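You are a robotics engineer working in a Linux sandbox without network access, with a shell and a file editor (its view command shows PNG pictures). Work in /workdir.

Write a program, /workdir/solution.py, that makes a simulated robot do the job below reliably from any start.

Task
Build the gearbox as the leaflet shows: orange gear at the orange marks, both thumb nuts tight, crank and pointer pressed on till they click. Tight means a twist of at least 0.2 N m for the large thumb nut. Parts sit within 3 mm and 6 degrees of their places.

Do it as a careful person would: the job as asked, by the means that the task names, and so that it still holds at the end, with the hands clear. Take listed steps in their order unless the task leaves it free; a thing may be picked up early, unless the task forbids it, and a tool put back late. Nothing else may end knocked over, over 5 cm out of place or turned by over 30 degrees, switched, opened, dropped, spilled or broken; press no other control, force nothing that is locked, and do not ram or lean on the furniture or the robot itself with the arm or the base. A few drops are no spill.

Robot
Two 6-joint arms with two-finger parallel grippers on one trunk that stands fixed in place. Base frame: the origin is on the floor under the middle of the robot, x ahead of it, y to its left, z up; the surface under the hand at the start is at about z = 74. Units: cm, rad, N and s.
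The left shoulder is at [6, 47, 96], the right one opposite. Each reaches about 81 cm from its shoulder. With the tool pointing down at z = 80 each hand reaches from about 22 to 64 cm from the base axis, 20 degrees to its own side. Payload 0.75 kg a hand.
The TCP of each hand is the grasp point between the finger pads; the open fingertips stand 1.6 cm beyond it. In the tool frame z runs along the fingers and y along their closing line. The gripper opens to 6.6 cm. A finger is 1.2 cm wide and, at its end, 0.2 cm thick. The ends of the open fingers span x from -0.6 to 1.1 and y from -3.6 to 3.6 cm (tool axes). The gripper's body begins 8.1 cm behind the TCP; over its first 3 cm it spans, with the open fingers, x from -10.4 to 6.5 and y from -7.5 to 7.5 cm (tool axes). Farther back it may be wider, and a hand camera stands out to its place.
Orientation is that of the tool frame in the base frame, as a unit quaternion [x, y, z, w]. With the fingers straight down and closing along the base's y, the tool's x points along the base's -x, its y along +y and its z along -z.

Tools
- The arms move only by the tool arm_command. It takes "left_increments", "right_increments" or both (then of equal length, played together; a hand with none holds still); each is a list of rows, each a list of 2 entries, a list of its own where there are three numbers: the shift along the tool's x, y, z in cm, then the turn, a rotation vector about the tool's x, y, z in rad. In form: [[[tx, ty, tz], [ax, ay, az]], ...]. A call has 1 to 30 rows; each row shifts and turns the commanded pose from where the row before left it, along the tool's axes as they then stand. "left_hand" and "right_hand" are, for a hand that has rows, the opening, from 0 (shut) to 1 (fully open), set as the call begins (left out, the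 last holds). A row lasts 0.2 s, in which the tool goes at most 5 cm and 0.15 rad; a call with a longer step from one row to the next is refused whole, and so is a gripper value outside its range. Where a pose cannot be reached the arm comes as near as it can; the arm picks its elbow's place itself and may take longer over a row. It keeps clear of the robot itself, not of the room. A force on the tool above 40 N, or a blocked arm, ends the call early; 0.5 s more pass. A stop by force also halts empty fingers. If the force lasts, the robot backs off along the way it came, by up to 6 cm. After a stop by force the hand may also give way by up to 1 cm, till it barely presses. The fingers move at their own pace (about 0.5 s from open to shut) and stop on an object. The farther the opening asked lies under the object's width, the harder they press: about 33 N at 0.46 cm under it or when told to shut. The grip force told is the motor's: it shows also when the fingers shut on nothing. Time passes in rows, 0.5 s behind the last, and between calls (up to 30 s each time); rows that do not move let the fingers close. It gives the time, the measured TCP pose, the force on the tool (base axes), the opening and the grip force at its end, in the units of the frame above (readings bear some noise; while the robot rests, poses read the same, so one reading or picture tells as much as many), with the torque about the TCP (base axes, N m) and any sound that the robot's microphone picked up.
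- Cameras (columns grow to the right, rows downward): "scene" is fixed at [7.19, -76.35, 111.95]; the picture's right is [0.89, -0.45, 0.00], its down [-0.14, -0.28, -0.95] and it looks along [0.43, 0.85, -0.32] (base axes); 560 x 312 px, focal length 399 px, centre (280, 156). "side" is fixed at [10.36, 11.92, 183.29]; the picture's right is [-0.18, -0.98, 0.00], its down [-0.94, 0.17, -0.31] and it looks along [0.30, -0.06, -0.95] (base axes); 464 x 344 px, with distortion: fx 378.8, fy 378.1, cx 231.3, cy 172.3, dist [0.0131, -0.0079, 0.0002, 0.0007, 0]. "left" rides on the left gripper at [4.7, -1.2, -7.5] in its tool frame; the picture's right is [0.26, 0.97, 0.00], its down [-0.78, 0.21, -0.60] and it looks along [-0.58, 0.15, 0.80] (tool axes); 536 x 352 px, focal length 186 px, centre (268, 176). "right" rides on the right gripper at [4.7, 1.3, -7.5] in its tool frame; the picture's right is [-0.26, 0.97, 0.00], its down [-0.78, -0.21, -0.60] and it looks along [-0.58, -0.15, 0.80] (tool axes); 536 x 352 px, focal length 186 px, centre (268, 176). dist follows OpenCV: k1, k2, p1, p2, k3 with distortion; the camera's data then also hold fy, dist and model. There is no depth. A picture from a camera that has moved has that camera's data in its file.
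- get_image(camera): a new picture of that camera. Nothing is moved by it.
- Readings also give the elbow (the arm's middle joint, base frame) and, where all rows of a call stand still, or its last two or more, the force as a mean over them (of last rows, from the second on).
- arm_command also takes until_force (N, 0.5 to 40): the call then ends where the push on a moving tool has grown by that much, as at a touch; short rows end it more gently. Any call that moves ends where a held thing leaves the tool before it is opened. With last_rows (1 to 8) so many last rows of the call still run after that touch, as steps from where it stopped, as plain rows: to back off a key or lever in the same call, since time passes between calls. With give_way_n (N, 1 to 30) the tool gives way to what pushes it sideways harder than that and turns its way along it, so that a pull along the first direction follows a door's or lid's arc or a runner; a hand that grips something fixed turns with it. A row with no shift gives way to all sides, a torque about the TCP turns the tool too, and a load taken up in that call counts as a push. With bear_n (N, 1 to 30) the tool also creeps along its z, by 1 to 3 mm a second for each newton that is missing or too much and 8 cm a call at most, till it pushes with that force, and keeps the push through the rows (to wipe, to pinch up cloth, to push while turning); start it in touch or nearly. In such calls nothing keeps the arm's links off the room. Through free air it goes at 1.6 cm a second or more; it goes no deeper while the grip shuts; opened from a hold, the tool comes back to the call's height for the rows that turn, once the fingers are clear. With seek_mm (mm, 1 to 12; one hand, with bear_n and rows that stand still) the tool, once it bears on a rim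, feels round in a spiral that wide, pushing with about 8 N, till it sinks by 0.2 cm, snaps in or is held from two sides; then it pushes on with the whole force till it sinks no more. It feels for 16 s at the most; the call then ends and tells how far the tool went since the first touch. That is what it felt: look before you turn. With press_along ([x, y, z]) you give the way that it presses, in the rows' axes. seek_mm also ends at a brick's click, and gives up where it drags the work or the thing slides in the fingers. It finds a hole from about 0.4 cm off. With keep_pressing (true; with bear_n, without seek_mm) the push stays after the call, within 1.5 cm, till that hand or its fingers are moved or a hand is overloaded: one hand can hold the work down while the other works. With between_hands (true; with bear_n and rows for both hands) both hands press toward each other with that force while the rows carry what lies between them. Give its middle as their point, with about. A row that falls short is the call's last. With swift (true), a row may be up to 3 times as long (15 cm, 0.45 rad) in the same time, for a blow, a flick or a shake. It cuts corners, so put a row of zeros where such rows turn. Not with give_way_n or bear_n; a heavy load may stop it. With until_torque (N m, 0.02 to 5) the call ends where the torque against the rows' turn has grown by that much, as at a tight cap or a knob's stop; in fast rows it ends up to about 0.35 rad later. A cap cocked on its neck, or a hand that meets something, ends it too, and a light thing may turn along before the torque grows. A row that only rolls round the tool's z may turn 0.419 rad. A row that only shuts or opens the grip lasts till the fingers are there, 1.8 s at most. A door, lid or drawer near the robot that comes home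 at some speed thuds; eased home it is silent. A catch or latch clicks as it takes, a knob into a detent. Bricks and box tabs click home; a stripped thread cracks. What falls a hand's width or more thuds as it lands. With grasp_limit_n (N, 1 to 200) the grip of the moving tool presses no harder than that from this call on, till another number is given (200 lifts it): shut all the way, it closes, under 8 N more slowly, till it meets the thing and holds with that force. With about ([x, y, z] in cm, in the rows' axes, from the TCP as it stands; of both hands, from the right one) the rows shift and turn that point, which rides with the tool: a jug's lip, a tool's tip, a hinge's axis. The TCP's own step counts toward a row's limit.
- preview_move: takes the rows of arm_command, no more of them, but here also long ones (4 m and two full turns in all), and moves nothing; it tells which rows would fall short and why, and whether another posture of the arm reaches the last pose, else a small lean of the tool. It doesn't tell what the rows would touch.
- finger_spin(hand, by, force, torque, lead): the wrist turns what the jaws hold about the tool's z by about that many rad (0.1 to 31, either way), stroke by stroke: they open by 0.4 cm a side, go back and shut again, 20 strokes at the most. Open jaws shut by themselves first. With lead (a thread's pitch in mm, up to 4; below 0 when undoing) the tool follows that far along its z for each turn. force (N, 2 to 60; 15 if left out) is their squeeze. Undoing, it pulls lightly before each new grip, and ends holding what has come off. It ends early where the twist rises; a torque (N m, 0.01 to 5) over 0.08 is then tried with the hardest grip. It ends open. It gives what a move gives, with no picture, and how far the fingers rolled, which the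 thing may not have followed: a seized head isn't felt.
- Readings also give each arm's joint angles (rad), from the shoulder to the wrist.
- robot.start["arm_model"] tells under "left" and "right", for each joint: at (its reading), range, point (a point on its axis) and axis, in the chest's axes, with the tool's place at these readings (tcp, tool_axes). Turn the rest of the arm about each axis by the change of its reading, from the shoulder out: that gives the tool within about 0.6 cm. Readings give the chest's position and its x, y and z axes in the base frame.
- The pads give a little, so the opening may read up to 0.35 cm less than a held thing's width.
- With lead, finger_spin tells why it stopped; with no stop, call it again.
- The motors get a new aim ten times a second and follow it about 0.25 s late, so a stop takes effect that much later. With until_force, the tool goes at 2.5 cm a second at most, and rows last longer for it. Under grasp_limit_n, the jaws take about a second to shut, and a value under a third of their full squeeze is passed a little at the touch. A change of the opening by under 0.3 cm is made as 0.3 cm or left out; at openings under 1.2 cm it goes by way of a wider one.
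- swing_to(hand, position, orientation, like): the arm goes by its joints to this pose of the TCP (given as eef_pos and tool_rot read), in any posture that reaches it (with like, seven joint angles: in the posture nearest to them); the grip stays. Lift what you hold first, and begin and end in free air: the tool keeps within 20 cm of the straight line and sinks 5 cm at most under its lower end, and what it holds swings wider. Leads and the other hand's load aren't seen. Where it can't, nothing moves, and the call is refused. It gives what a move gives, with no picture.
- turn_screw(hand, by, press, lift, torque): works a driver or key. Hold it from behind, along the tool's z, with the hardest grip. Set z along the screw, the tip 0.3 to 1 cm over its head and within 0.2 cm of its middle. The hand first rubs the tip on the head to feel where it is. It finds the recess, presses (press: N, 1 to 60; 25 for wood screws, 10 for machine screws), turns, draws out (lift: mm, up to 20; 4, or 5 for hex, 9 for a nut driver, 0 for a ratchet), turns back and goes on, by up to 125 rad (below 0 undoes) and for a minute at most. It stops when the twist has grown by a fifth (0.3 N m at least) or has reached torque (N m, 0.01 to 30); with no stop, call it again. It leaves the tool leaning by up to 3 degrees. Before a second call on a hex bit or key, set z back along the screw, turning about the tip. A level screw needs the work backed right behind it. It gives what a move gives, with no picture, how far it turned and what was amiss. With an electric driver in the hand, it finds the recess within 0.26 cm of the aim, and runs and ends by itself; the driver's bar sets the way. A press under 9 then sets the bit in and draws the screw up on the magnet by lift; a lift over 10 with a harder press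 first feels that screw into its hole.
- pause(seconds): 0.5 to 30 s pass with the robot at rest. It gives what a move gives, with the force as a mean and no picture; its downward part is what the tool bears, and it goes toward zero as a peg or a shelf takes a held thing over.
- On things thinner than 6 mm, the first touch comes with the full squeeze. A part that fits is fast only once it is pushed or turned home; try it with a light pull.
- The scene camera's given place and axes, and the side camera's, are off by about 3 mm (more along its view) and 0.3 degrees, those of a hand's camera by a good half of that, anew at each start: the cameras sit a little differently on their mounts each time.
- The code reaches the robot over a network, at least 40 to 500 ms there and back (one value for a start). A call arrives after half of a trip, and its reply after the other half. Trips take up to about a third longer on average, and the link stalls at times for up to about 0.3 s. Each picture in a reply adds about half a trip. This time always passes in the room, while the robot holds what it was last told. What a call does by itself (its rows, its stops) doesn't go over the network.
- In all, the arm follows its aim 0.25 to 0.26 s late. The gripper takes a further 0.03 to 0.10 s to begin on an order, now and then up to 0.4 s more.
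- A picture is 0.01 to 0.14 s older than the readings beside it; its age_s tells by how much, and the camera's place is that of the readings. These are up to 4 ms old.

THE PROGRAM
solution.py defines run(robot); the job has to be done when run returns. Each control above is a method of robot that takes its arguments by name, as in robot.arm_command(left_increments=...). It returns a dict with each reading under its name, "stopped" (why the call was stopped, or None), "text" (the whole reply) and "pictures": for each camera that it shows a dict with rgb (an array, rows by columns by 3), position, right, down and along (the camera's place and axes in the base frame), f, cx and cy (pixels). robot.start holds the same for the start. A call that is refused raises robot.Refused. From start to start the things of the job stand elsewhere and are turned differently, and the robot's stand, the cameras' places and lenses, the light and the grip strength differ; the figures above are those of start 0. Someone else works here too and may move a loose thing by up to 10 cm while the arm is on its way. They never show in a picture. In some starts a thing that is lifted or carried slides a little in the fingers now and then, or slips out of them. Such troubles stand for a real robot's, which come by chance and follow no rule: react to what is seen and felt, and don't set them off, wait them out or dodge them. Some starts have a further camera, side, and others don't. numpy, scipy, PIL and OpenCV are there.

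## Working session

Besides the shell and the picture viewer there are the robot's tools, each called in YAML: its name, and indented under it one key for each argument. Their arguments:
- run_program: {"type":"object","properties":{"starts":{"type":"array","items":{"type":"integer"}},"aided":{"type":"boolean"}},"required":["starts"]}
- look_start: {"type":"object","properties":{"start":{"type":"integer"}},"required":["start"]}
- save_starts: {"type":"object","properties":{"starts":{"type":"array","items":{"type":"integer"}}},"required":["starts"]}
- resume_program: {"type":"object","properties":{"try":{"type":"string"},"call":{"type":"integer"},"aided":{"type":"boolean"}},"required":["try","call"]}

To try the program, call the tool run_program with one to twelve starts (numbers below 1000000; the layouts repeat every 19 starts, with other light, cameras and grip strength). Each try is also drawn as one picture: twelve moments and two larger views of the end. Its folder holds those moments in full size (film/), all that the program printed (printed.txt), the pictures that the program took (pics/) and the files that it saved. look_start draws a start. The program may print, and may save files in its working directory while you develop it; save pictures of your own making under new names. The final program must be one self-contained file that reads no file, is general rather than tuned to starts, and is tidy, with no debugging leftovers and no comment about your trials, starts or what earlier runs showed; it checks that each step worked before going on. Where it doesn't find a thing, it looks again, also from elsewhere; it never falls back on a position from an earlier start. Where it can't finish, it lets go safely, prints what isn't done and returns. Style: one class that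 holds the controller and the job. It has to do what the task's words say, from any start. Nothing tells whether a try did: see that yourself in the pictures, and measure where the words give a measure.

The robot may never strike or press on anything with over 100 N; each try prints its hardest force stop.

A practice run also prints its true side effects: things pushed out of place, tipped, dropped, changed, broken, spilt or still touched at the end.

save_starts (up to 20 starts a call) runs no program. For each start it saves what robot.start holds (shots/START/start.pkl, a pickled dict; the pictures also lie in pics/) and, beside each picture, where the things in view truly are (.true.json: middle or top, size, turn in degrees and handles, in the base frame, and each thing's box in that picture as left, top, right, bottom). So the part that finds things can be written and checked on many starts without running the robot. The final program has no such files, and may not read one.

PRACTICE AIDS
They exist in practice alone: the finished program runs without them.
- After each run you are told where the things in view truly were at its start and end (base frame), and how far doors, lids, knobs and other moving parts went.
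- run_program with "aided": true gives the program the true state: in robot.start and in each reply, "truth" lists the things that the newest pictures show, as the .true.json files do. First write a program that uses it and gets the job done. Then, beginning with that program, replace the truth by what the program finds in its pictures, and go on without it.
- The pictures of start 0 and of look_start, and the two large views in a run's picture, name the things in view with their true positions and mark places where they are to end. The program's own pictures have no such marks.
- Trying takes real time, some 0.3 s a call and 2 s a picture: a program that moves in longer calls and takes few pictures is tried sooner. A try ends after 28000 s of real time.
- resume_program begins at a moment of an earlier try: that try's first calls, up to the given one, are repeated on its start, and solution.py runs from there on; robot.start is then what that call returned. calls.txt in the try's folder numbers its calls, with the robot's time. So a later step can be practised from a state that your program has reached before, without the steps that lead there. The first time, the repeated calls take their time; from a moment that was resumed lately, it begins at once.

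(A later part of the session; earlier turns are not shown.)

```bash
cd /workdir; ls; wc -l src/*.py; ls tools; cat tools/dev_full.py; cat tools/hooks.py
```

```text
pics
runs
shots
solution.py
src
src_bak_1106
start0
tools
view
   404 src/a_geo.py
   133 src/b_shapes.py
   344 src/c_core.py
   145 src/d_motion.py
   365 src/e_find.py
   207 src/f_plan.py
   250 src/g_hand.py
   377 src/h_job.py
  2225 total
__pycache__
arm.py
build.py
cal9.py
dev.py
dev_full.py
exp_all.py
exp_insert.py
geo.py
hooks.py
insp.py
lg.sh
lx.sh
off.py
ov.py
plot.py
sheet.py
sub.py
sv.py
t_base.py
t_bore.py
t_find.py
t_insp.py
t_m.py
t_m2.py
t_m3.py
t_pl.py
t_pl2.py
t_pl3.py
t_pl4.py
t_pl5.py
t_pl6.py
t_vert.py
t_vote.py
t_w.py
ub.py
up.py
vis.py
import sys; sys.path.insert(0,'/workdir/tools')
from hooks import *
def run(robot):
    b=Dev(robot); b.get_ready(); b.report(); b.save('s0'); b.run_steps(UNTIL)
    b.withdraw(); b.log('END',b.doubts)
UNTIL=99
from off import *
import os
import builtins
def _print(*a,**k):
    if 'file' not in k and getattr(Dev,'me',None): Dev.me.log('PRINT',*a)
    builtins.print(*a,**k)
gb.print=_print
class Dev(GearboxBuilder):
    def __init__(s,robot):
        super().__init__(robot); s.ncall=0; s.npic=0; s.truth={}; s.moves=[]; s.t0=time.time(); s.open_log(); s.keep(robot.start)
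    def open_log(s): Dev.me=s; s.f=open('log.txt','a'); os.makedirs('ov',exist_ok=True)
    def log(s,*a): print(f'[{s.ncall} {s.reply["time"]:.0f}s]',*a,file=s.f,flush=True)
    def keep(s,r):
        if r.get('truth'):
            s.truth=r['truth']; A=s.__dict__.setdefault('seen',[])
            for t in s.truth: A[:]=[u for u in A if u['name']!=t['name'] or np.linalg.norm(np.subtract(u['centre'],t['centre']))>1]+[t]
    def call(s,tool,**k):
        r=super().call(tool,**k); s.ncall+=1; s.keep(r)
        extra={a:b for a,b in r.items() if not any(a.startswith(p) for p in('left_','right_','chest','left joints','right joints')) and a not in('time','text','pictures','truth','stopped','stops so far') and len(a)<36}
        if r['stopped'] or extra or 'out of reach' in r['text'] or tool not in('arm_command','swing_to'): s.log('  !!',tool,r['stopped'],extra,'OUT OF REACH'*('out of reach' in r['text']))
        return r
    def follow(s,hand,path,opening=None,**o):
        e=hand.error[:6]+hand.error[6:]; was=hand.synced; r=super().follow(hand,path,opening,**o)
        goal=links(hand.shoulder,np.array(path[-1])-e)[0]; at=links(hand.shoulder,hand.joints)[0]
        extra=''
        if r and was and not hand.synced: s.log('DESYNC',hand.name,round(float(np.linalg.norm(turn_vector((inverse(goal)@at)[:3,:3]))),3),round(float(np.linalg.norm((at-goal)[:3,3])),2))
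        part=hand.held or getattr(s,'pressed',None)
        if part and part.pose is not None and s.base.pose is not None:
            B=inverse(s.pose_of(s.base))@s.pose_of(part); extra=f'part {B[:3,3].round(2)} {B[:2,2].round(2)}'
        elif np.any(o.get('push',0)): extra=f'tip {apply(inverse(s.pose_of(s.base))@s.pose_of(hand),FINGERTIP).round(2)}'
        if getattr(s,'nut',None) and np.any(o.get('push',0)):
            extra+=f' twist {hand.twist} open {hand.opening} grip {s.reply[hand.name+"_grasp_force"]}'
        s.log(f'  move {hand.name[0]} n={len(path)} err',((at-goal)[:3,3]*10).round(1),'F',hand.force.round(0),'push',np.linalg.norm(o.get('push',0)),extra)
        return r
    def photograph(s,hand):
        real=s.robot.get_image
        def spy(**k): r=real(**k); s.keep(r); s.raw=r['pictures'][hand.name]; return r
        class P: get_image=staticmethod(spy)
        rb=s.robot; s.robot=P
        try: v=super().photograph(hand)
        finally: s.robot=rb
        s.ncall+=1; s.npic+=1; v.raw=s.raw['rgb'][:v.free.shape[0]].copy(); v.gain=hand.gain.copy(); return v
    def look(s,hand):
        v=super().look(hand); cv2.imwrite(f'ov/{s.ncall:04d}.jpg',overlay(s,v),[1,88])
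        s.log(f'  look {hand.name[0]}',' '.join(f'{t.name[:4]}:{t.support:.1f}' for t in s.in_view(v,32) if t.support is not None and (t.support<.75 or t is hand.held)))
        return v
    def inspect(s,kind,place,shift=0.):
        before=s.missing(kind); s.got=[]; state=pickle.dumps({k:v for k,v in s.__dict__.items() if k not in('robot','f','raw','reply','got')}); t0=time.process_time(); super().inspect(kind,place,shift)
        os.makedirs('insp',exist_ok=True); pickle.dump(dict(state=state,name=before[0].name,place=place,views=[pack(v) for v in s.got],truth=s.seen if hasattr(s,'seen') else [],hands={h.name:h.error for h in s.hands}),open(f'insp/{s.ncall:04d}.pkl','wb')); s.got=None
        s.log('INSPECT',before[0].name,place.round(1),'->',[(apply(s.pose_of(p),kind.centre).round(1).tolist(),round(np.degrees(tilt_of(p.pose))),round(p.found.value,2),p.found.rests,p.support and round(p.support,2)) for p in before if p.pose is not None].__repr__().replace('np.float64',''))
    def view_of(s,*a,**k):
        v=super().view_of(*a,**k)
        if getattr(s,'got',None) is not None: s.got.append(v)
        return v
    def candidates(s,views,kind):
        C=super().candidates(views,kind); s.log('CAND',s.missing(kind)[0].name,[(c.centre[:2].round().astype(int).tolist(),round(float(sum(list(c.values.values())[:3])),2)) for c in C[:len(s.missing(kind))+5]])
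        if len(views)>8 and not os.path.exists('survey.pkl'): pickle.dump(dict(state=pickle.dumps({k:v for k,v in s.__dict__.items() if k not in('robot','f','raw','reply','got')}),views=[pack(v) for v in views],truth=getattr(s,'seen',[])),open('survey.pkl','wb'))
        return C
    def report(s):
        out=[]
        for name,L in groups(s).items():
            for t in [t for t in getattr(s,'seen',[]) if t['name']==name]:
                E=[(np.linalg.norm((apply(s.pose_of(p),p.shape.centre)-t['centre'])[:2]),k) for k,p in enumerate(L) if p.pose is not None]
                d,k=min(E,default=(9,0)); p=L[k]
                if d>2.5: out.append(f'MISSING {name} {t["centre"]} t{t["tilt"]}')
                elif p is not s.base and (d>.9 or abs(np.degrees(tilt_of(p.pose))-t['tilt'])>7 or abs(apply(p.pose,p.shape.centre)[2]-t['centre'][2])>.6): out.append(f'OFF {name} {(apply(p.pose,p.shape.centre)-t["centre"]).round(1)} tilt {np.degrees(tilt_of(p.pose)):.0f}/{t["tilt"]}')
        s.log('REPORT',out,'cpu',round(time.process_time())); print(out,'calls',s.ncall,'cpu',round(time.process_time()),'missing',[p.name for p in s.missing()],'leaflet',s.leaflet is not None)
    def take(s,part,plan):
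        s.log('TAKE',part.name,plan.hand.name,'cost',round(plan.cost,2),'grip',np.degrees(plan.grip.tilt).round(),'final',plan.final,'at',apply(s.pose_of(part),part.shape.centre).round(1),'tilt',round(np.degrees(tilt_of(s.pose_of(part)))))
        super().take(part,plan); G=plan.grip.frame@part.pose; s.log('  in hand',G[:3,3].round(2),G[:2,2].round(2),'open',plan.hand.opening)
    def refit(s,view,part,poses,margin=0.):
        a=part.pose; r=super().refit(view,part,poses,margin)
        if r: s.log('  REFIT',part.name,(part.pose-a)[:3,3].round(2),np.degrees(turn_vector(part.pose[:3,:3]@a[:3,:3].T)).round())
        return r
    def look_again(s,hand,part):
        s.tell(part,'DOUBT'); super().look_again(hand,part); s.tell(part,'AGAIN')
    def base_moved(s,hand):
        a=s.base.pose.copy(); r=super().base_moved(hand)
        if r: s.log('BASEMOVED',(s.base.pose-a)[:2,3].round(2),np.degrees(turn_vector(s.base.pose[:3,:3]@a[:3,:3].T))[2].round(1),s.base.support)
        return r
    def work(s,put,aim,twist,wiggle,*a,**k):
        s.log('  work',twist,round(wiggle,2)); return super().work(put,aim,twist,wiggle,*a,**k)
    def seat_bearing(s,put): s.tell(put.part,'BEFORE SEAT'); super().seat_bearing(put)
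    def drive_bearing(s,put): s.tell(put.part,'BEFORE SEAT'); super().drive_bearing(put)
    def touch(s,plan,place): s.log('  TOUCH',plan.hand.name,'tilt',round(np.degrees(np.arccos(-plan.like[2,2])))); return super().touch(plan,place)
    def press(s,put,*a,**k):
        s.pressed=put.part
        try: return super().press(put,*a,**k)
        finally: s.pressed=None; s.tell(put.part,'PRESSED')
    def tamp(s,plan,place,forces,wiggle=0.):
        s.log('  TAMP',list(forces),wiggle,'tilt',round(np.degrees(np.arccos(-plan.like[2,2])))); super().tamp(plan,place,forces,wiggle)
    def plan_strokes(s,nut,seat):
        S=super().plan_strokes(nut,seat); s.log('strokes',S.hand.name,np.degrees([S.grip.tilt,S.first,S.sweep]).round()); s.nut=nut; return S
    def lose(s,part): s.log('LOSE',part.name); super().lose(part)
    def let_go(s,put,*a,**k): s.tell(put.part,'RELEASE'); super().let_go(put,*a,**k)
    def done(s,step): return any(p.seat is not None and np.allclose(p.seat,step.seat,atol=.1) for p in step.parts)
    def stayed_on_seat(s,put):
        lost=put.part.pose is None; r=super().stayed_on_seat(put); s.log('RETRY',put.part.name,'lost',lost,'stayed',r); return r
    def run_steps(s,until=99,only=None):
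        import traceback
        try:
            for k,step in enumerate(s.steps()[:until]):
                if s.done(step) or only and k not in only: continue
                n=s.ncall; s.log('=== STEP',k,step.parts[0].name); s.nut=None; s.fit(step)
                p=[p for p in step.parts if p.seat is step.seat][0]; s.tell(p,f'DONE {k} in {s.ncall-n} calls sup {p.support and round(float(p.support),2)}'); s.save(f's{k+1}')
        except Exception: s.log(traceback.format_exc()); print('FAILED step',k,traceback.format_exc()[-200:])
    def other(s,cam,tag=''):
        r=s.robot.get_image(camera=cam); s.ncall+=1; s.keep(r); P=r['pictures'][cam]; cv2.imwrite(f'ov/{s.ncall:04d}_{cam}.jpg',P['rgb'][...,::-1],[1,92]); return P
    def true_of(s,part):
        name=[n for n,L in groups(s).items() if any(p is part for p in L)]
        T=[t for t in s.truth if name and t['name']==name[0]]
        if not T: return None
        c=apply(s.pose_of(part),part.shape.centre); t=min(T,key=lambda t:np.linalg.norm(c-t['centre']))
        return t
    def tell(s,part,tag=''):
        t=s.true_of(part); P=s.pose_of(part); B=inverse(s.pose_of(s.base))@P
        s.log(tag,part.name,'in base',B[:3,3].round(2),'axis',B[:2,2].round(3),'| est',apply(P,part.shape.centre).round(2),'| true',t and (t['centre'],t['tilt'],t['foot_top_z']))
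    def save(s,name):
        d={k:v for k,v in s.__dict__.items() if k not in('robot','f','raw','got')}; pickle.dump(d,open(f'{name}.pkl','wb')); s.log('SAVED',name,s.ncall)
    @classmethod
    def load(c,robot,path):
        s=c.__new__(c); s.__dict__.update(pickle.load(open(path,'rb'))); s.robot=robot; s.open_log(); return s
def pack(v): return dict(hand=v.hand.name,joints=v.joints,camera=v.camera,raw=v.raw,gain=v.gain,f=v.f,centre=v.centre,free=np.packbits(v.free>0),shape=v.free.shape)
def unpack(b,d):
    v=Record(hand=[h for h in b.hands if h.name==d['hand']][0],joints=d['joints'],camera=d['camera'],rgb=(d['raw'][:d['shape'][0]]*d['gain']).astype(np.float32),f=d['f'],centre=d['centre'])
    v.maps=colour_maps(v.rgb); v.masks=colour_masks(v); v.free=(np.unpackbits(d['free'])[:d['shape'][0]*d['shape'][1]].reshape(d['shape'])*255).astype(np.uint8); return v
```

```bash
cd /workdir; cat src/a_geo.py src/b_shapes.py
```

```text
import math
from itertools import product
from types import SimpleNamespace as Record

import cv2
import numpy as np
from scipy.linalg import block_diag
from scipy.spatial import ConvexHull
from scipy.spatial.transform import Rotation

cv2.setNumThreads(1)
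UP = np.array([0., 0., 1.])
DOWN = np.diag([-1., 1., -1.])
TABLE = 74.


# ---------------------------------------------------------------- frames

def turn(vector):
    """Rotation matrix of a rotation vector."""
    return cv2.Rodrigues(np.asarray(vector, float).reshape(3))[0]


def turn_vector(rot):
    return Rotation.from_matrix(rot).as_rotvec()


def about_y(angle):
    c, s = math.cos(angle), math.sin(angle)
    return np.array([[c, 0, s], [0, 1, 0], [-s, 0, c]])


def about_z(angle):
    c, s = math.cos(angle), math.sin(angle)
    return np.array([[c, -s, 0], [s, c, 0], [0, 0, 1]])


def unit(vector):
    return vector / np.linalg.norm(vector, axis=-1, keepdims=True)


def aligning(start, end):
    """The shortest rotation that takes one unit vector to another."""
    axis = np.cross(start, end)
    size = np.linalg.norm(axis)
    return turn(axis / size * math.atan2(size, start @ end) if size > 1e-9 else [0, math.pi * (start @ end < 0), 0])


def frame(place=(0, 0, 0), rot=None):
    out = np.eye(4)
    out[:3, 3] = place
    if rot is not None:
        out[:3, :3] = rot
    return out


def inverse(f):
    return frame(-f[:3, :3].T @ f[:3, 3], f[:3, :3].T)


def apply(f, points):
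    return np.asarray(points) @ f[:3, :3].T + f[:3, 3]


def shifted(f, by):
    return frame(f[:3, 3] + by, f[:3, :3])


def shifted_all(frames, height):
    return np.array([shifted(f, height * UP) for f in frames])


def spun(f, angle):
    return frame(f[:3, 3], f[:3, :3] @ about_z(angle))


def turned(f, vector, about):
    """A frame turned by a rotation vector about a point."""
    rot = turn(vector)
    return frame(about + rot @ (f[:3, 3] - about), rot @ f[:3, :3])


def lever(place, rot):
    """Maps a shift and a turn about a place, in the axes rot, to a twist about the origin."""
    return np.block([[rot, np.cross(np.eye(3), place) @ rot], [np.zeros((3, 3)), rot]])


def tilt_of(f):
    return math.acos(min(1., max(-1., f[2, 2])))


def ramp(value, low, high):
    return np.clip((value - low) / (high - low), 0, 1)


def select(record, keep):
    return Record(**{name: value[keep] for name, value in vars(record).items()})


# ---------------------------------------------------------------- arm

UPPER_ARM, ELBOW_BEND, FOREARM, WRIST = math.hypot(30, 6), math.atan2(6, 30), 30., 20.
STRETCH = 59.4
STIFFNESS = np.array([4300., 26500., 22700., 1040., 3700., 1040.])
FRICTION, LOAD_FRICTION = np.array([5.6, 4.4, 2.7, 1.4, 1., 4.7]) / 1000, .43
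FINGERTIP = np.array([.36, 0., 1.61])


def links(shoulder, q):
    """The tool's frame, and a point on the axis and the axis of each joint."""
    upper = about_z(q[0]) @ about_y(q[1])
    elbow = shoulder + upper @ [6., 0., 30.]
    fore = upper @ about_y(q[2])
    wrist = elbow + fore[:, 2] * FOREARM
    hand = fore @ about_z(q[3]) @ about_y(q[4])
    return (frame(wrist + hand[:, 2] * WRIST, hand @ about_z(q[5])),
            np.array([shoulder, shoulder, elbow, wrist, wrist, wrist]),
            np.array([UP, upper[:, 1], upper[:, 1], fore[:, 2], hand[:, 1], hand[:, 2]]))


def joints_for(shoulder, pose, stretch=UPPER_ARM + FOREARM - 1e-6):
    """Joint angles for one or many tool poses, with the wrist drawn in where it is too far, and the wrist's distance."""
    x, y, z = np.moveaxis(pose[..., :3, 3] - WRIST * pose[..., :3, 2] - shoulder, -1, 0)
    distance = np.sqrt(x ** 2 + y ** 2 + z ** 2)
    drawn = np.minimum(distance, stretch)
    bend = np.arccos(np.clip((drawn ** 2 - UPPER_ARM ** 2 - FOREARM ** 2) / (2 * UPPER_ARM * FOREARM), -1, 1))
    lean = np.arccos(np.clip(z / drawn, -1, 1)) - np.arctan2(FOREARM * np.sin(bend), UPPER_ARM + FOREARM * np.cos(bend))
    heading = np.arctan2(y, x)
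    c, s, cos, sin = (f(angle)[..., None] for angle in (heading, lean + bend) for f in (np.cos, np.sin))
    outward, across = c * pose[..., 0, :3] + s * pose[..., 1, :3], c * pose[..., 1, :3] - s * pose[..., 0, :3]
    under, along = cos * outward - sin * pose[..., 2, :3], sin * outward + cos * pose[..., 2, :3]
    return np.stack([heading, lean - ELBOW_BEND, bend + ELBOW_BEND, np.arctan2(across[..., 2], under[..., 2]),
                     np.arccos(np.clip(along[..., 2], -1, 1)), np.arctan2(along[..., 1], -along[..., 0])], -1), distance


def sag(shoulder, q, push):
    """How far the arm's weight and a push of the fingertips bend each joint away from its command."""
    tool, points, axes = links(shoulder, q)
    torque = np.zeros((6, 3))
    for point, force, carriers in ((points[2], -7.4 * UP, 2), (points[3], -8 * UP, 3), (apply(tool, FINGERTIP), -.5 * UP - push, 6)):
        torque[:carriers] += np.cross(point - points[:carriers], force)
    return (torque * axes).sum(1) / STIFFNESS


def leaning(heading, tilt):
    """The tool's orientation with level closing line, the fingers leaning toward a heading."""
    return about_z(heading) @ about_y(-tilt) @ DOWN


# ---------------------------------------------------------------- solids

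def ring(radius, centre=(0, 0), count=24):
    angle = np.arange(count) * 2 * np.pi / count
    radius = radius * (1 + np.pi ** 2 / (3 * count ** 2))
    return np.add(centre, radius * np.c_[np.cos(angle), np.sin(angle)])


def rectangle(left, right, near, far):
    return np.array([[left, near], [right, near], [right, far], [left, far]], float)


def rounded(half_length, half_width, radius):
    """A rectangle with round corners and further points along its long sides."""
    corner = ring(radius, count=16)
    corners = corner + np.sign(corner + 1e-9) * [half_length - radius, half_width - radius]
    sides = [[x, y] for x in np.linspace(-.8, .8, 9) * half_length for y in (-half_width, half_width)]
    return np.vstack([corners, sides])


def solid(colour, *layers, sign=1, sigma=1., shows=None):
    """Convex hull of outlines, each given as (points, height); a single one is a flat patch.

    Its edge is looked for in the map of its colour (sign -1: it has less of it than what lies around),
    and trusted to sigma, one number or one for each layer. A patch with less of it may show another colour.
    """
    points = np.vstack([np.c_[outline, np.full(len(outline), z)] for outline, z in layers])
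    sigmas = np.repeat(np.broadcast_to(sigma, len(layers)), [len(outline) for outline, _ in layers])
    flat = len(layers) == 1
    planes = None if flat else np.unique(ConvexHull(points).equations.round(4), axis=0)
    return Record(points=points, planes=planes, colour=colour, sign=sign, sigmas=sigmas, flat=flat,
                  shows=colour if sign > 0 else shows)


def cylinder(colour, radius, low, high, centre=(0, 0), chamfer=0., count=24, **more):
    layers = [(ring(radius, centre, count), low + chamfer), (ring(radius, centre, count), high - chamfer)]
    layers += [(ring(radius - chamfer, centre, count), z) for z in (low, high) if chamfer]
    return solid(colour, *layers, **more)


def prism(colour, outline, low, high, **more):
    return solid(colour, (outline, low), (outline, high), **more)


def depth_in(part, points):
    """How far the points lie outside a solid, at the least; below zero inside."""
    return (points @ part.planes[:, :3].T + part.planes[:, 3]).max(1)


def cloud(solids, spacing):
    """Points spread over the surfaces of solids."""
    found = []
    for part in solids:
        for a, b, c in part.points[ConvexHull(part.points).simplices]:
            count = int(max(np.linalg.norm(b - a), np.linalg.norm(c - a), np.linalg.norm(c - b)) / spacing * 1.5) + 1
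            u, v = np.array([(i, j) for i in range(count + 1) for j in range(count + 1 - i)]).T / count
            found.append(a + np.outer(u, b - a) + np.outer(v, c - a))
    found = np.vstack(found)
    found = found[np.argsort(-np.linalg.norm(found - found.mean(0), axis=1))]
    return found[np.unique(np.round(found / spacing), axis=0, return_index=True)[1]]


def hidden(solids, eye, points, margin):
    """Which of the points lie behind one of the solids, seen from the eye (all in the solids' frame)."""
    out = np.zeros(len(points), bool)
    rays = points - eye
    for part in solids:
        slope = rays @ part.planes[:, :3].T + 1e-12
        cross = (margin - part.planes[:, 3] - part.planes[:, :3] @ eye) / slope
        enter = np.where(slope < 0, cross, 0).max(1)
        out |= (enter < np.minimum(np.where(slope > 0, cross, 1).min(1), .975)) & (enter > 0)
    return out


# ---------------------------------------------------------------- pictures

WOOD = np.array([210., 181., 131.])
REDNESS = np.array([1, -.5, -.5])
COLOURS = (None, 'orange', 'yellow', 'green', 'blue', 'red', 'seal', 'dark', 'white')


def wood_gain(rgb):
    """Gains per channel that bring the table top in a picture to its standard colour."""
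    pixels = rgb[::3, ::3].reshape(-1, 3).astype(float) + 4
    x, y = np.log(pixels[:, 0] / pixels[:, 1]), np.log(pixels[:, 1] / pixels[:, 2])
    wood = (x > .03) & (x < .35) & (y > .18) & (y < .6) & (pixels[:, 0] > 110) & (pixels[:, 0] < 256)
    return (WOOD + 4) / np.median(pixels[wood], axis=0) if wood.sum() > 400 else None


def colour_maps(rgb):
    """For each colour a picture that is higher on things of that colour than around them."""
    r, g, b = cv2.split(cv2.log(cv2.GaussianBlur(rgb, (0, 0), .8) + 6))
    x, y = r - g, g - b
    lit = ramp(np.maximum(r, np.maximum(g, b)), 3.3, 3.7)
    return {
        'orange': lit * ramp(x, .17, .47) * ramp(y - .35 * x, .08, .25),
        'yellow': lit * ramp(y, .5, .85) * ramp(x, .42, .3) * ramp(x, -.35, -.2),
        'green': lit * ramp(x, -.08, -.45) * ramp(y, -.15, .05),
        'blue': lit * ramp(y, -.15, -.6) * ramp(x, .25, .1),
        'red': lit * ramp(x, .35, .75) * ramp(y - .35 * x, .15, -.05) * ramp(y, -.3, -.18),
        'seal': lit * ramp(x - np.abs(y), .03, .3),
        'dark': -1.2 * r,
        'white': 2.5 * b,
    }


def colour_masks(view):
    """For each colour, and for wood and for pale grey, the pixels that have it, by one or more thresholds."""
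    r, g, b = cv2.split(cv2.GaussianBlur(view.rgb, (0, 0), .8) + 6)
    x, y = np.log(r / g), np.log(g / b)
    grey, dull = ((np.hypot(x, y) < most) | (np.maximum(r, np.maximum(g, b)) < 45) for most in (.22, .45))
    masks = {colour: [view.maps[colour] > level for level in (.5, .22)] for colour in COLOURS[1:7]}
    masks['grey'], masks['dull'] = [grey], [dull]
    masks['dark'] = [grey & (g < 105), grey & (g < 130), dull & (g < 80), dull & (g < 110)]
    masks['white'] = [grey & (b > level) for level in (222, 200, 240)]
    clipped = r > .96 * r.max()
    masks['wood'] = [(.045 - .12 * clipped < x) & (x < .245) & (np.abs(y - .33) < .15 + .03 * clipped) & (r > 80)]
    masks['pale'] = [(np.hypot(x, y - .03) < .15) & (g > 115)]
    return masks


def project(view, points):
    """Pixels of points that are given in the camera's frame."""
    return view.f * points[:, :2] / np.maximum(points[:, 2:], .05) + view.centre


def pick(picture, pixels, outside=None):
    pixels = pixels.astype(np.float32)
    border = cv2.BORDER_REPLICATE if outside is None else cv2.BORDER_CONSTANT
    return cv2.remap(picture, pixels[..., 0], pixels[..., 1], cv2.INTER_LINEAR, borderMode=border, borderValue=outside or 0)


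def hull(view, points):
    """The corners of a convex thing's outline: their numbers and their pixels."""
    ahead = np.flatnonzero(points[:, 2] > .8)
    if len(ahead) < 3:
        return ahead[:0], np.zeros((0, 2))
    pixels = project(view, points[ahead])
    order = cv2.convexHull(pixels.astype(np.float32), returnPoints=False)[:, 0]
    return ahead[order], pixels[order]


def fill(mask, pixels, value=255):
    if len(pixels) > 2:
        cv2.fillConvexPoly(mask, np.round(np.clip(pixels, -2e4, 2e4) * 8).astype(np.int32), value, shift=3)


def paint(view, solids, to_camera, size, corner=0., zoom=1.):
    """Draws solids into a window of the picture; each pixel holds the number of its colour."""
    out = np.zeros(size, np.uint8)
    placed = [(part, apply(to_camera, part.points)) for part in solids]
    for part, seen in sorted(placed, key=lambda item: 0 if item[0].flat else -np.linalg.norm(item[1].mean(0))):
        if not (part.flat and to_camera[:3, 2] @ seen[0] > 0):
            fill(out, (hull(view, seen)[1] - corner + .5) * zoom - .5, COLOURS.index(part.shows))
    return out


def middle_of(mask):
    moments = cv2.moments(mask.astype(np.float32))
    return np.array([moments['m10'], moments['m01']]) / (moments['m00'] + 1e-9)


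def grown(mask, pixels):
    return cv2.dilate(mask.astype(np.uint8), np.ones((2 * pixels + 1,) * 2, np.uint8)) > 0


def filled(mask, convex):
    """A patch without its holes, or its convex hull."""
    contours = cv2.findContours(mask.astype(np.uint8), cv2.RETR_EXTERNAL, cv2.CHAIN_APPROX_SIMPLE)[0]
    contours = [cv2.convexHull(np.vstack(contours))] if convex else contours
    return cv2.drawContours(np.zeros(mask.shape, np.uint8), contours, -1, 1, -1) > 0


def climb(score, pose, moves, sizes=(1, .5, .25)):
    """Tries the moves, each a function of a pose and a size, for as long as they raise the score."""
    best = score(pose)
    for size in sizes:
        for _ in range(5):
            before = best
            for move in moves:
                for sign in (1, -1):
                    trial = move(pose, sign * size)
                    value = score(trial)
                    if value > best:
                        best, pose = value, trial
                        break
            if best < before + .003:
                break
    return best, pose


def outline(view, solids, to_camera, step=3.):
    """Points on the outline of a thing, in its own frame, with their normals in the picture."""
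    shapes, filled, rows = [], {}, []
    for part in solids:
        seen = apply(to_camera, part.points)
        order, pixels = hull(view, seen)
        if len(order) > 2 and not (part.flat and to_camera[:3, 2] @ seen[0] > 0):
            shapes.append((part, order, pixels, seen[:, 2]))
            if not part.flat:
                fill(filled.setdefault(part.colour, np.zeros(view.free.shape, np.uint8)), pixels)
    for part, order, pixels, depth in shapes:
        after = np.roll(order, -1)
        side = np.roll(pixels, -1, 0) - pixels
        length = np.hypot(*side.T) + 1e-9
        ends = np.cumsum(length)
        at = np.arange(step / 2, min(ends[-1], 6000), step)
        k = np.searchsorted(ends, at)
        share = 1 - (ends[k] - at) / length[k]
        first, second = order[k], after[k]
        weight = share * depth[first] / (share * depth[first] + (1 - share) * depth[second])
        pixel = pixels[k] + share[:, None] * side[k]
        normal = side[k][:, ::-1] * [1, -1] / length[k][:, None]
        sigma = np.maximum(part.sigmas[first], part.sigmas[second])
        keep = (pixel > 3).all(1) & (pixel < np.array(view.free.shape[::-1]) - 4).all(1) & np.isfinite(sigma)
        if keep.any():
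            keep &= pick(view.free, pixel[None])[0] > 200
            if not part.flat:
                keep &= pick(filled[part.colour], (pixel + 1.8 * normal)[None])[0] < 100
            points = part.points[first] + weight[:, None] * (part.points[second] - part.points[first])
            rows.append((points[keep], part.sign * normal[keep], np.full(keep.sum(), part.colour), sigma[keep]))
    rows.append((np.zeros((0, 3)), np.zeros((0, 2)), np.zeros(0, str), np.zeros(0)))
    return Record(**dict(zip(('points', 'normals', 'colours', 'sigmas'), map(np.concatenate, zip(*rows)))))


def find_edges(view, pixels, normals, colours, reach):
    """How far along its normal each point's edge lies, and how clear it is."""
    offsets = np.arange(-reach - 4, reach + 5.)
    lines = pixels[:, None] + offsets[None, :, None] * normals[:, None]
    level = np.zeros(lines.shape[:2], np.float32)
    for colour in set(colours):
        mine = colours == colour
        level[mine] = pick(view.maps[colour], lines[mine])
    score = (level[:, 2:-6] + level[:, 3:-5] - level[:, 5:-3] - level[:, 6:-2]) / 2
    free = pick(view.free, lines) > 200
    score = (np.minimum(score, .6) + .05 * score) * (free[:, 4:-4] & free[:, 2:-6] & free[:, 6:-2])
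    best = np.argmax(score * np.exp(-.5 * (offsets[4:-4] / reach) ** 2), 1)
    clear, coarse = score[np.arange(len(pixels)), best], offsets[4:-4][best]
    fine = np.arange(-3, 3.1, .5)
    lines = pixels[:, None] + (coarse[:, None] + fine)[..., None] * normals[:, None]
    along = normals[:, None, ::-1] * [.7, -.7]
    rgb = pick(view.rgb, lines + along) + pick(view.rgb, lines - along)
    change = rgb[:, 1:4].sum(1) - rgb[:, -4:-1].sum(1)
    change[colours == 'seal'] = REDNESS
    slope = np.maximum(np.einsum('nkc,nc->nk', rgb[:, :-2] - rgb[:, 2:], change), 0)
    slope = np.maximum(slope - .5 * slope.max(1, keepdims=True), 0) + 1e-9
    return coarse + slope @ fine[1:-1] / slope.sum(1), clear


def outline_match(view, samples, to_camera, reach):
    """The share of an outline that has a clear edge near it in the picture."""
    if len(samples.points) < 14:
        return 0.
    found, clear = find_edges(view, project(view, apply(to_camera, samples.points)), samples.normals, samples.colours, reach)
    return np.mean((clear > .14) * np.exp(-(1.4 * found / reach) ** 2))


# ---------------------------------------------------------------- the gripper and the parts

WIDEST = 6.6
TIP_HALF = .49
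DECK = 2.15
POCKETS = (-6., -2., 2., 6.)
STUDS = (-10.2, 10.2)
STUD_TOP = 9.9
THREAD = .2 / (2 * np.pi)
TIGHT = .2
ROUND = np.radians(np.arange(0, 360, 10))
LEAFLET, LEAFLET_LEAN = (42., 29.7), .42
TILTS = np.radians([0, 8, 15, 22, 29, 36, 42, 47, 52])
ANY_TILTS = np.r_[TILTS, np.radians([60, 70, 80, 95, 110, -25, -45, -60, -75, -95])]


def finger(side, opening):
    """The solids of a finger: its tapering end, its bow and its root."""
    def section(left, right, inner, outer, z):
        return rectangle(left, right, side * (opening / 2 + inner), side * (opening / 2 + outer)), z
    return [solid('dark', section(-.13, .85, 0, .19, 1.61), section(-2.2, 2.12, .54, 2.73, -4.5)),
            solid('dark', section(-2.2, 2.4, .1, 2.7, -4.5), section(-2.2, 3.2, .1, 2.9, -5.5),
                  section(-2.2, 2.6, .1, 3., -6.5)),
            solid('dark', section(-2.2, 2.6, .1, 3., -6.3), section(-2.2, 2.2, .1, 4.2, -8.1))]


HAND_BODY = [prism(None, rectangle(-3.5, 3.5, -7.5, 7.5), -12., -8.1),
             prism(None, rectangle(-10.4, -3, -2.6, 2.6), -14., -8.1),
             prism(None, rectangle(2.9, 6.5, -3.1, 3.1), -11., -6.5),
             cylinder(None, 4.2, -22., -12., count=8)]
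HAND_CORNERS = np.vstack([part.points for part in HAND_BODY])
TRUNK = (12., 19.5)


def grips(points, width, headings=(0.,), tilts=TILTS, cost=0., axes=np.eye(3)):
    """Tool frames in a part's frame, with the lowest corner of the fingertips at the level of a point.

    The points, headings and tilts are in the given axes (rows), of which the third is up.
    """
    found = []
    for point in points:
        for heading in headings:
            for tilt in tilts:
                rot = leaning(heading, tilt)
                along = np.clip(tilt, -.33, .33)
                place = point + UP * (TIP_HALF - abs(along)) * abs(math.sin(tilt)) - rot @ (FINGERTIP + [along, 0, 0])
                found.append(Record(frame=frame(rot=np.transpose(axes)) @ frame(place, rot), width=width, least=width, tilt=tilt, cost=cost))
    return found


def shape(colour, edges, bulk, holds=(), rests=(), symmetry=0, teeth=None, stable=(0,), looks=None, level=.2, tumbles=()):
    """A kind of part.

    Symmetry counts its like positions about z (0: round). Rests are ways it can lie, stable those it is set down in.
    Holds are grips to fit it with, tumbles grips to turn it over with.
    """
    points = np.vstack([part.points for part in bulk])
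    centre = (points.min(0) + points.max(0)) / 2
    rests = [aligning(np.array(down) / np.linalg.norm(down), -UP) for down in [-UP, *rests]]
    return Record(colour=colour, edges=edges, bulk=bulk, grips=holds, tumbles=tumbles, symmetry=symmetry, teeth=teeth,
                  rests=rests, stable=[rests[k] for k in stable], level=TABLE + level,
                  looks=looks or [part for part in edges if part.shows], points=points, cloud=cloud(bulk, .8),
                  centre=centre, radius=np.linalg.norm(points - centre, axis=1).max())


def gear_shape(colour, count, low, height, pinion):
    pitch, high = count / 8, low + .78
    core = [cylinder(colour, .472, 0, height, chamfer=.09, count=16), cylinder(colour, .736, 1.6, 5.95, count=16)]
    if pinion:
        core.append(cylinder(colour, 1.45, high, high + 1.05, count=16, sigma=np.inf))
    tooth = np.array([(pitch + r, side * w) for r, w in ((-.4, .18), (0, .13), (.22, .06)) for side in (-1, 1)])
    teeth = [prism(colour, tooth @ about_z(2 * np.pi * k / count)[:2, :2], low, high) for k in range(count)]
    lying = [(low + .1, 0, -pitch + .2), (height - high, 0, pitch - .2)]
    return shape(colour, core + [cylinder(colour, pitch - .31, low, high)] + teeth,
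                 core + [cylinder(colour, pitch + .1, low, high, count=16)],
                 grips([(0, 0, height - 1.4)], .95, tilts=ANY_TILTS), lying, stable=[2 if count < 12 else 1],
                 teeth=Record(count=count, radius=pitch + .05, level=(low + high) / 2),
                 looks=core + [cylinder(colour, pitch + .03, low, high, count=16)])


def base_shape():
    block = solid('dark', (rounded(11.7, 4.18, .4), DECK), (rounded(11.75, 4.26, .4), .45), sigma=(1, 4))
    marks = [solid('dark', (rectangle(-11.22, -7.8, side * 1.98, side * 3.66), DECK), sign=-1, shows='orange')
             for side in (-1, 1)]
    studs = [cylinder(None, .42, DECK, STUD_TOP, (x, 0), count=8) for x in STUDS]
    return shape('dark', [block] + marks, [prism('dark', rectangle(-11.7, 11.7, -4.2, 4.2), .1, DECK)] + studs, symmetry=1, level=.1)


def bearing_shape():
    seal = [solid('seal', (ring(1.13), .8)), solid('seal', (ring(.67), .8), sign=-1)]
    return shape('seal', seal, [cylinder(None, 1.3, 0, .8, count=12)], grips([(0, 0, .5)], 2.6), level=.7)


def sleeve_shape():
    body = [cylinder('dark', .79, 0, 5, chamfer=.05)]
    return shape('dark', body, [cylinder('dark', .79, 0, 5, count=12)], grips([(0, 0, 3.3)], 1.6, tilts=ANY_TILTS), [(1, 0, 0)])


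def bridge_shape():
    holes = [(ring(1.33, (x, 0)), 1.) for x in POCKETS] + [(ring(.44, (x, 0)), 1.) for x in STUDS]
    edges = [solid('white', (rounded(11.62, 1.81, .43), 1.))] + [solid('white', hole, sign=-1, sigma=2) for hole in holes]
    return shape('white', edges, [prism('white', rectangle(-11.6, 11.6, -1.8, 1.8), 0, 1)],
                 grips([(0, 0, .1)], 3.6, tilts=TILTS[:7]) + grips([(-4, 0, .1), (4, 0, .1)], 3.6, tilts=TILTS[:6], cost=3),
                 symmetry=2, level=1.1)


def nut_shape():
    body = cylinder('blue', 1.31, 0, 1.3, chamfer=.08, sigma=1.5)
    return shape('blue', [body, solid('blue', (ring(.55), 1.3), sign=-1)], [cylinder('blue', 1.31, 0, 1.3, count=12)],
                 grips([(0, 0, .3)], 2.65), [(1, 0, 0)])


def crank_shape():
    arm = np.vstack([ring(.7, count=16), ring(.66, (2.41, 0), 16)])
    parts = [cylinder('orange', .94, 0, 1.59, chamfer=.05), prism('orange', arm, 1.15, 1.57),
             cylinder('dark', .61, 1.57, 3.73, (2.41, 0), chamfer=.06)]
    sides = [(0, side, .11) for side in (-1, 1)]
    holds = grips([(0, 0, .4)], 1.9, (0, np.pi), TILTS[:6])
    holds += grips([(1.06, 0, .8)], 4.05, (np.pi / 2, -np.pi / 2), np.r_[TILTS, np.radians([58, 65, 78, 90, -45, -52, -58, -65, -78, -90])])
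    return shape('orange', parts, parts, holds, sides + [(1.15, 0, -2.15), (-2.13, 0, 2.7)], symmetry=1, stable=(1, 2))


def pointer_shape():
    parts = [cylinder('red', .937, 0, 1.58, chamfer=.04), prism('red', np.vstack([ring(.937), [2.57, 0]]), 1.2, 1.58)]
    holds = grips([(0, 0, .45)], 1.9, np.radians([0, 20, -20, 180, 160, 200]))
    flanks = [np.array([math.cos(1.2), side * math.sin(1.2), 0]) for side in (1, -1)]
    tumbles = grips([(0, 0, -.8)], 1.9, ROUND[::3], (-.35, .5), axes=DOWN)
    for down in flanks:
        axes = [UP, np.cross(UP, down), -down]
        tumbles += grips([(.3, 0, -.35)], 1.9, [0], (-.3, -.15), axes=axes) + grips([(.3, 0, -.35)], 1.9, [np.pi], [.25], 1., axes)
    return shape('red', parts, parts, holds, [UP, (1.2, 0, -1.63), *flanks], symmetry=1, tumbles=tumbles)
```

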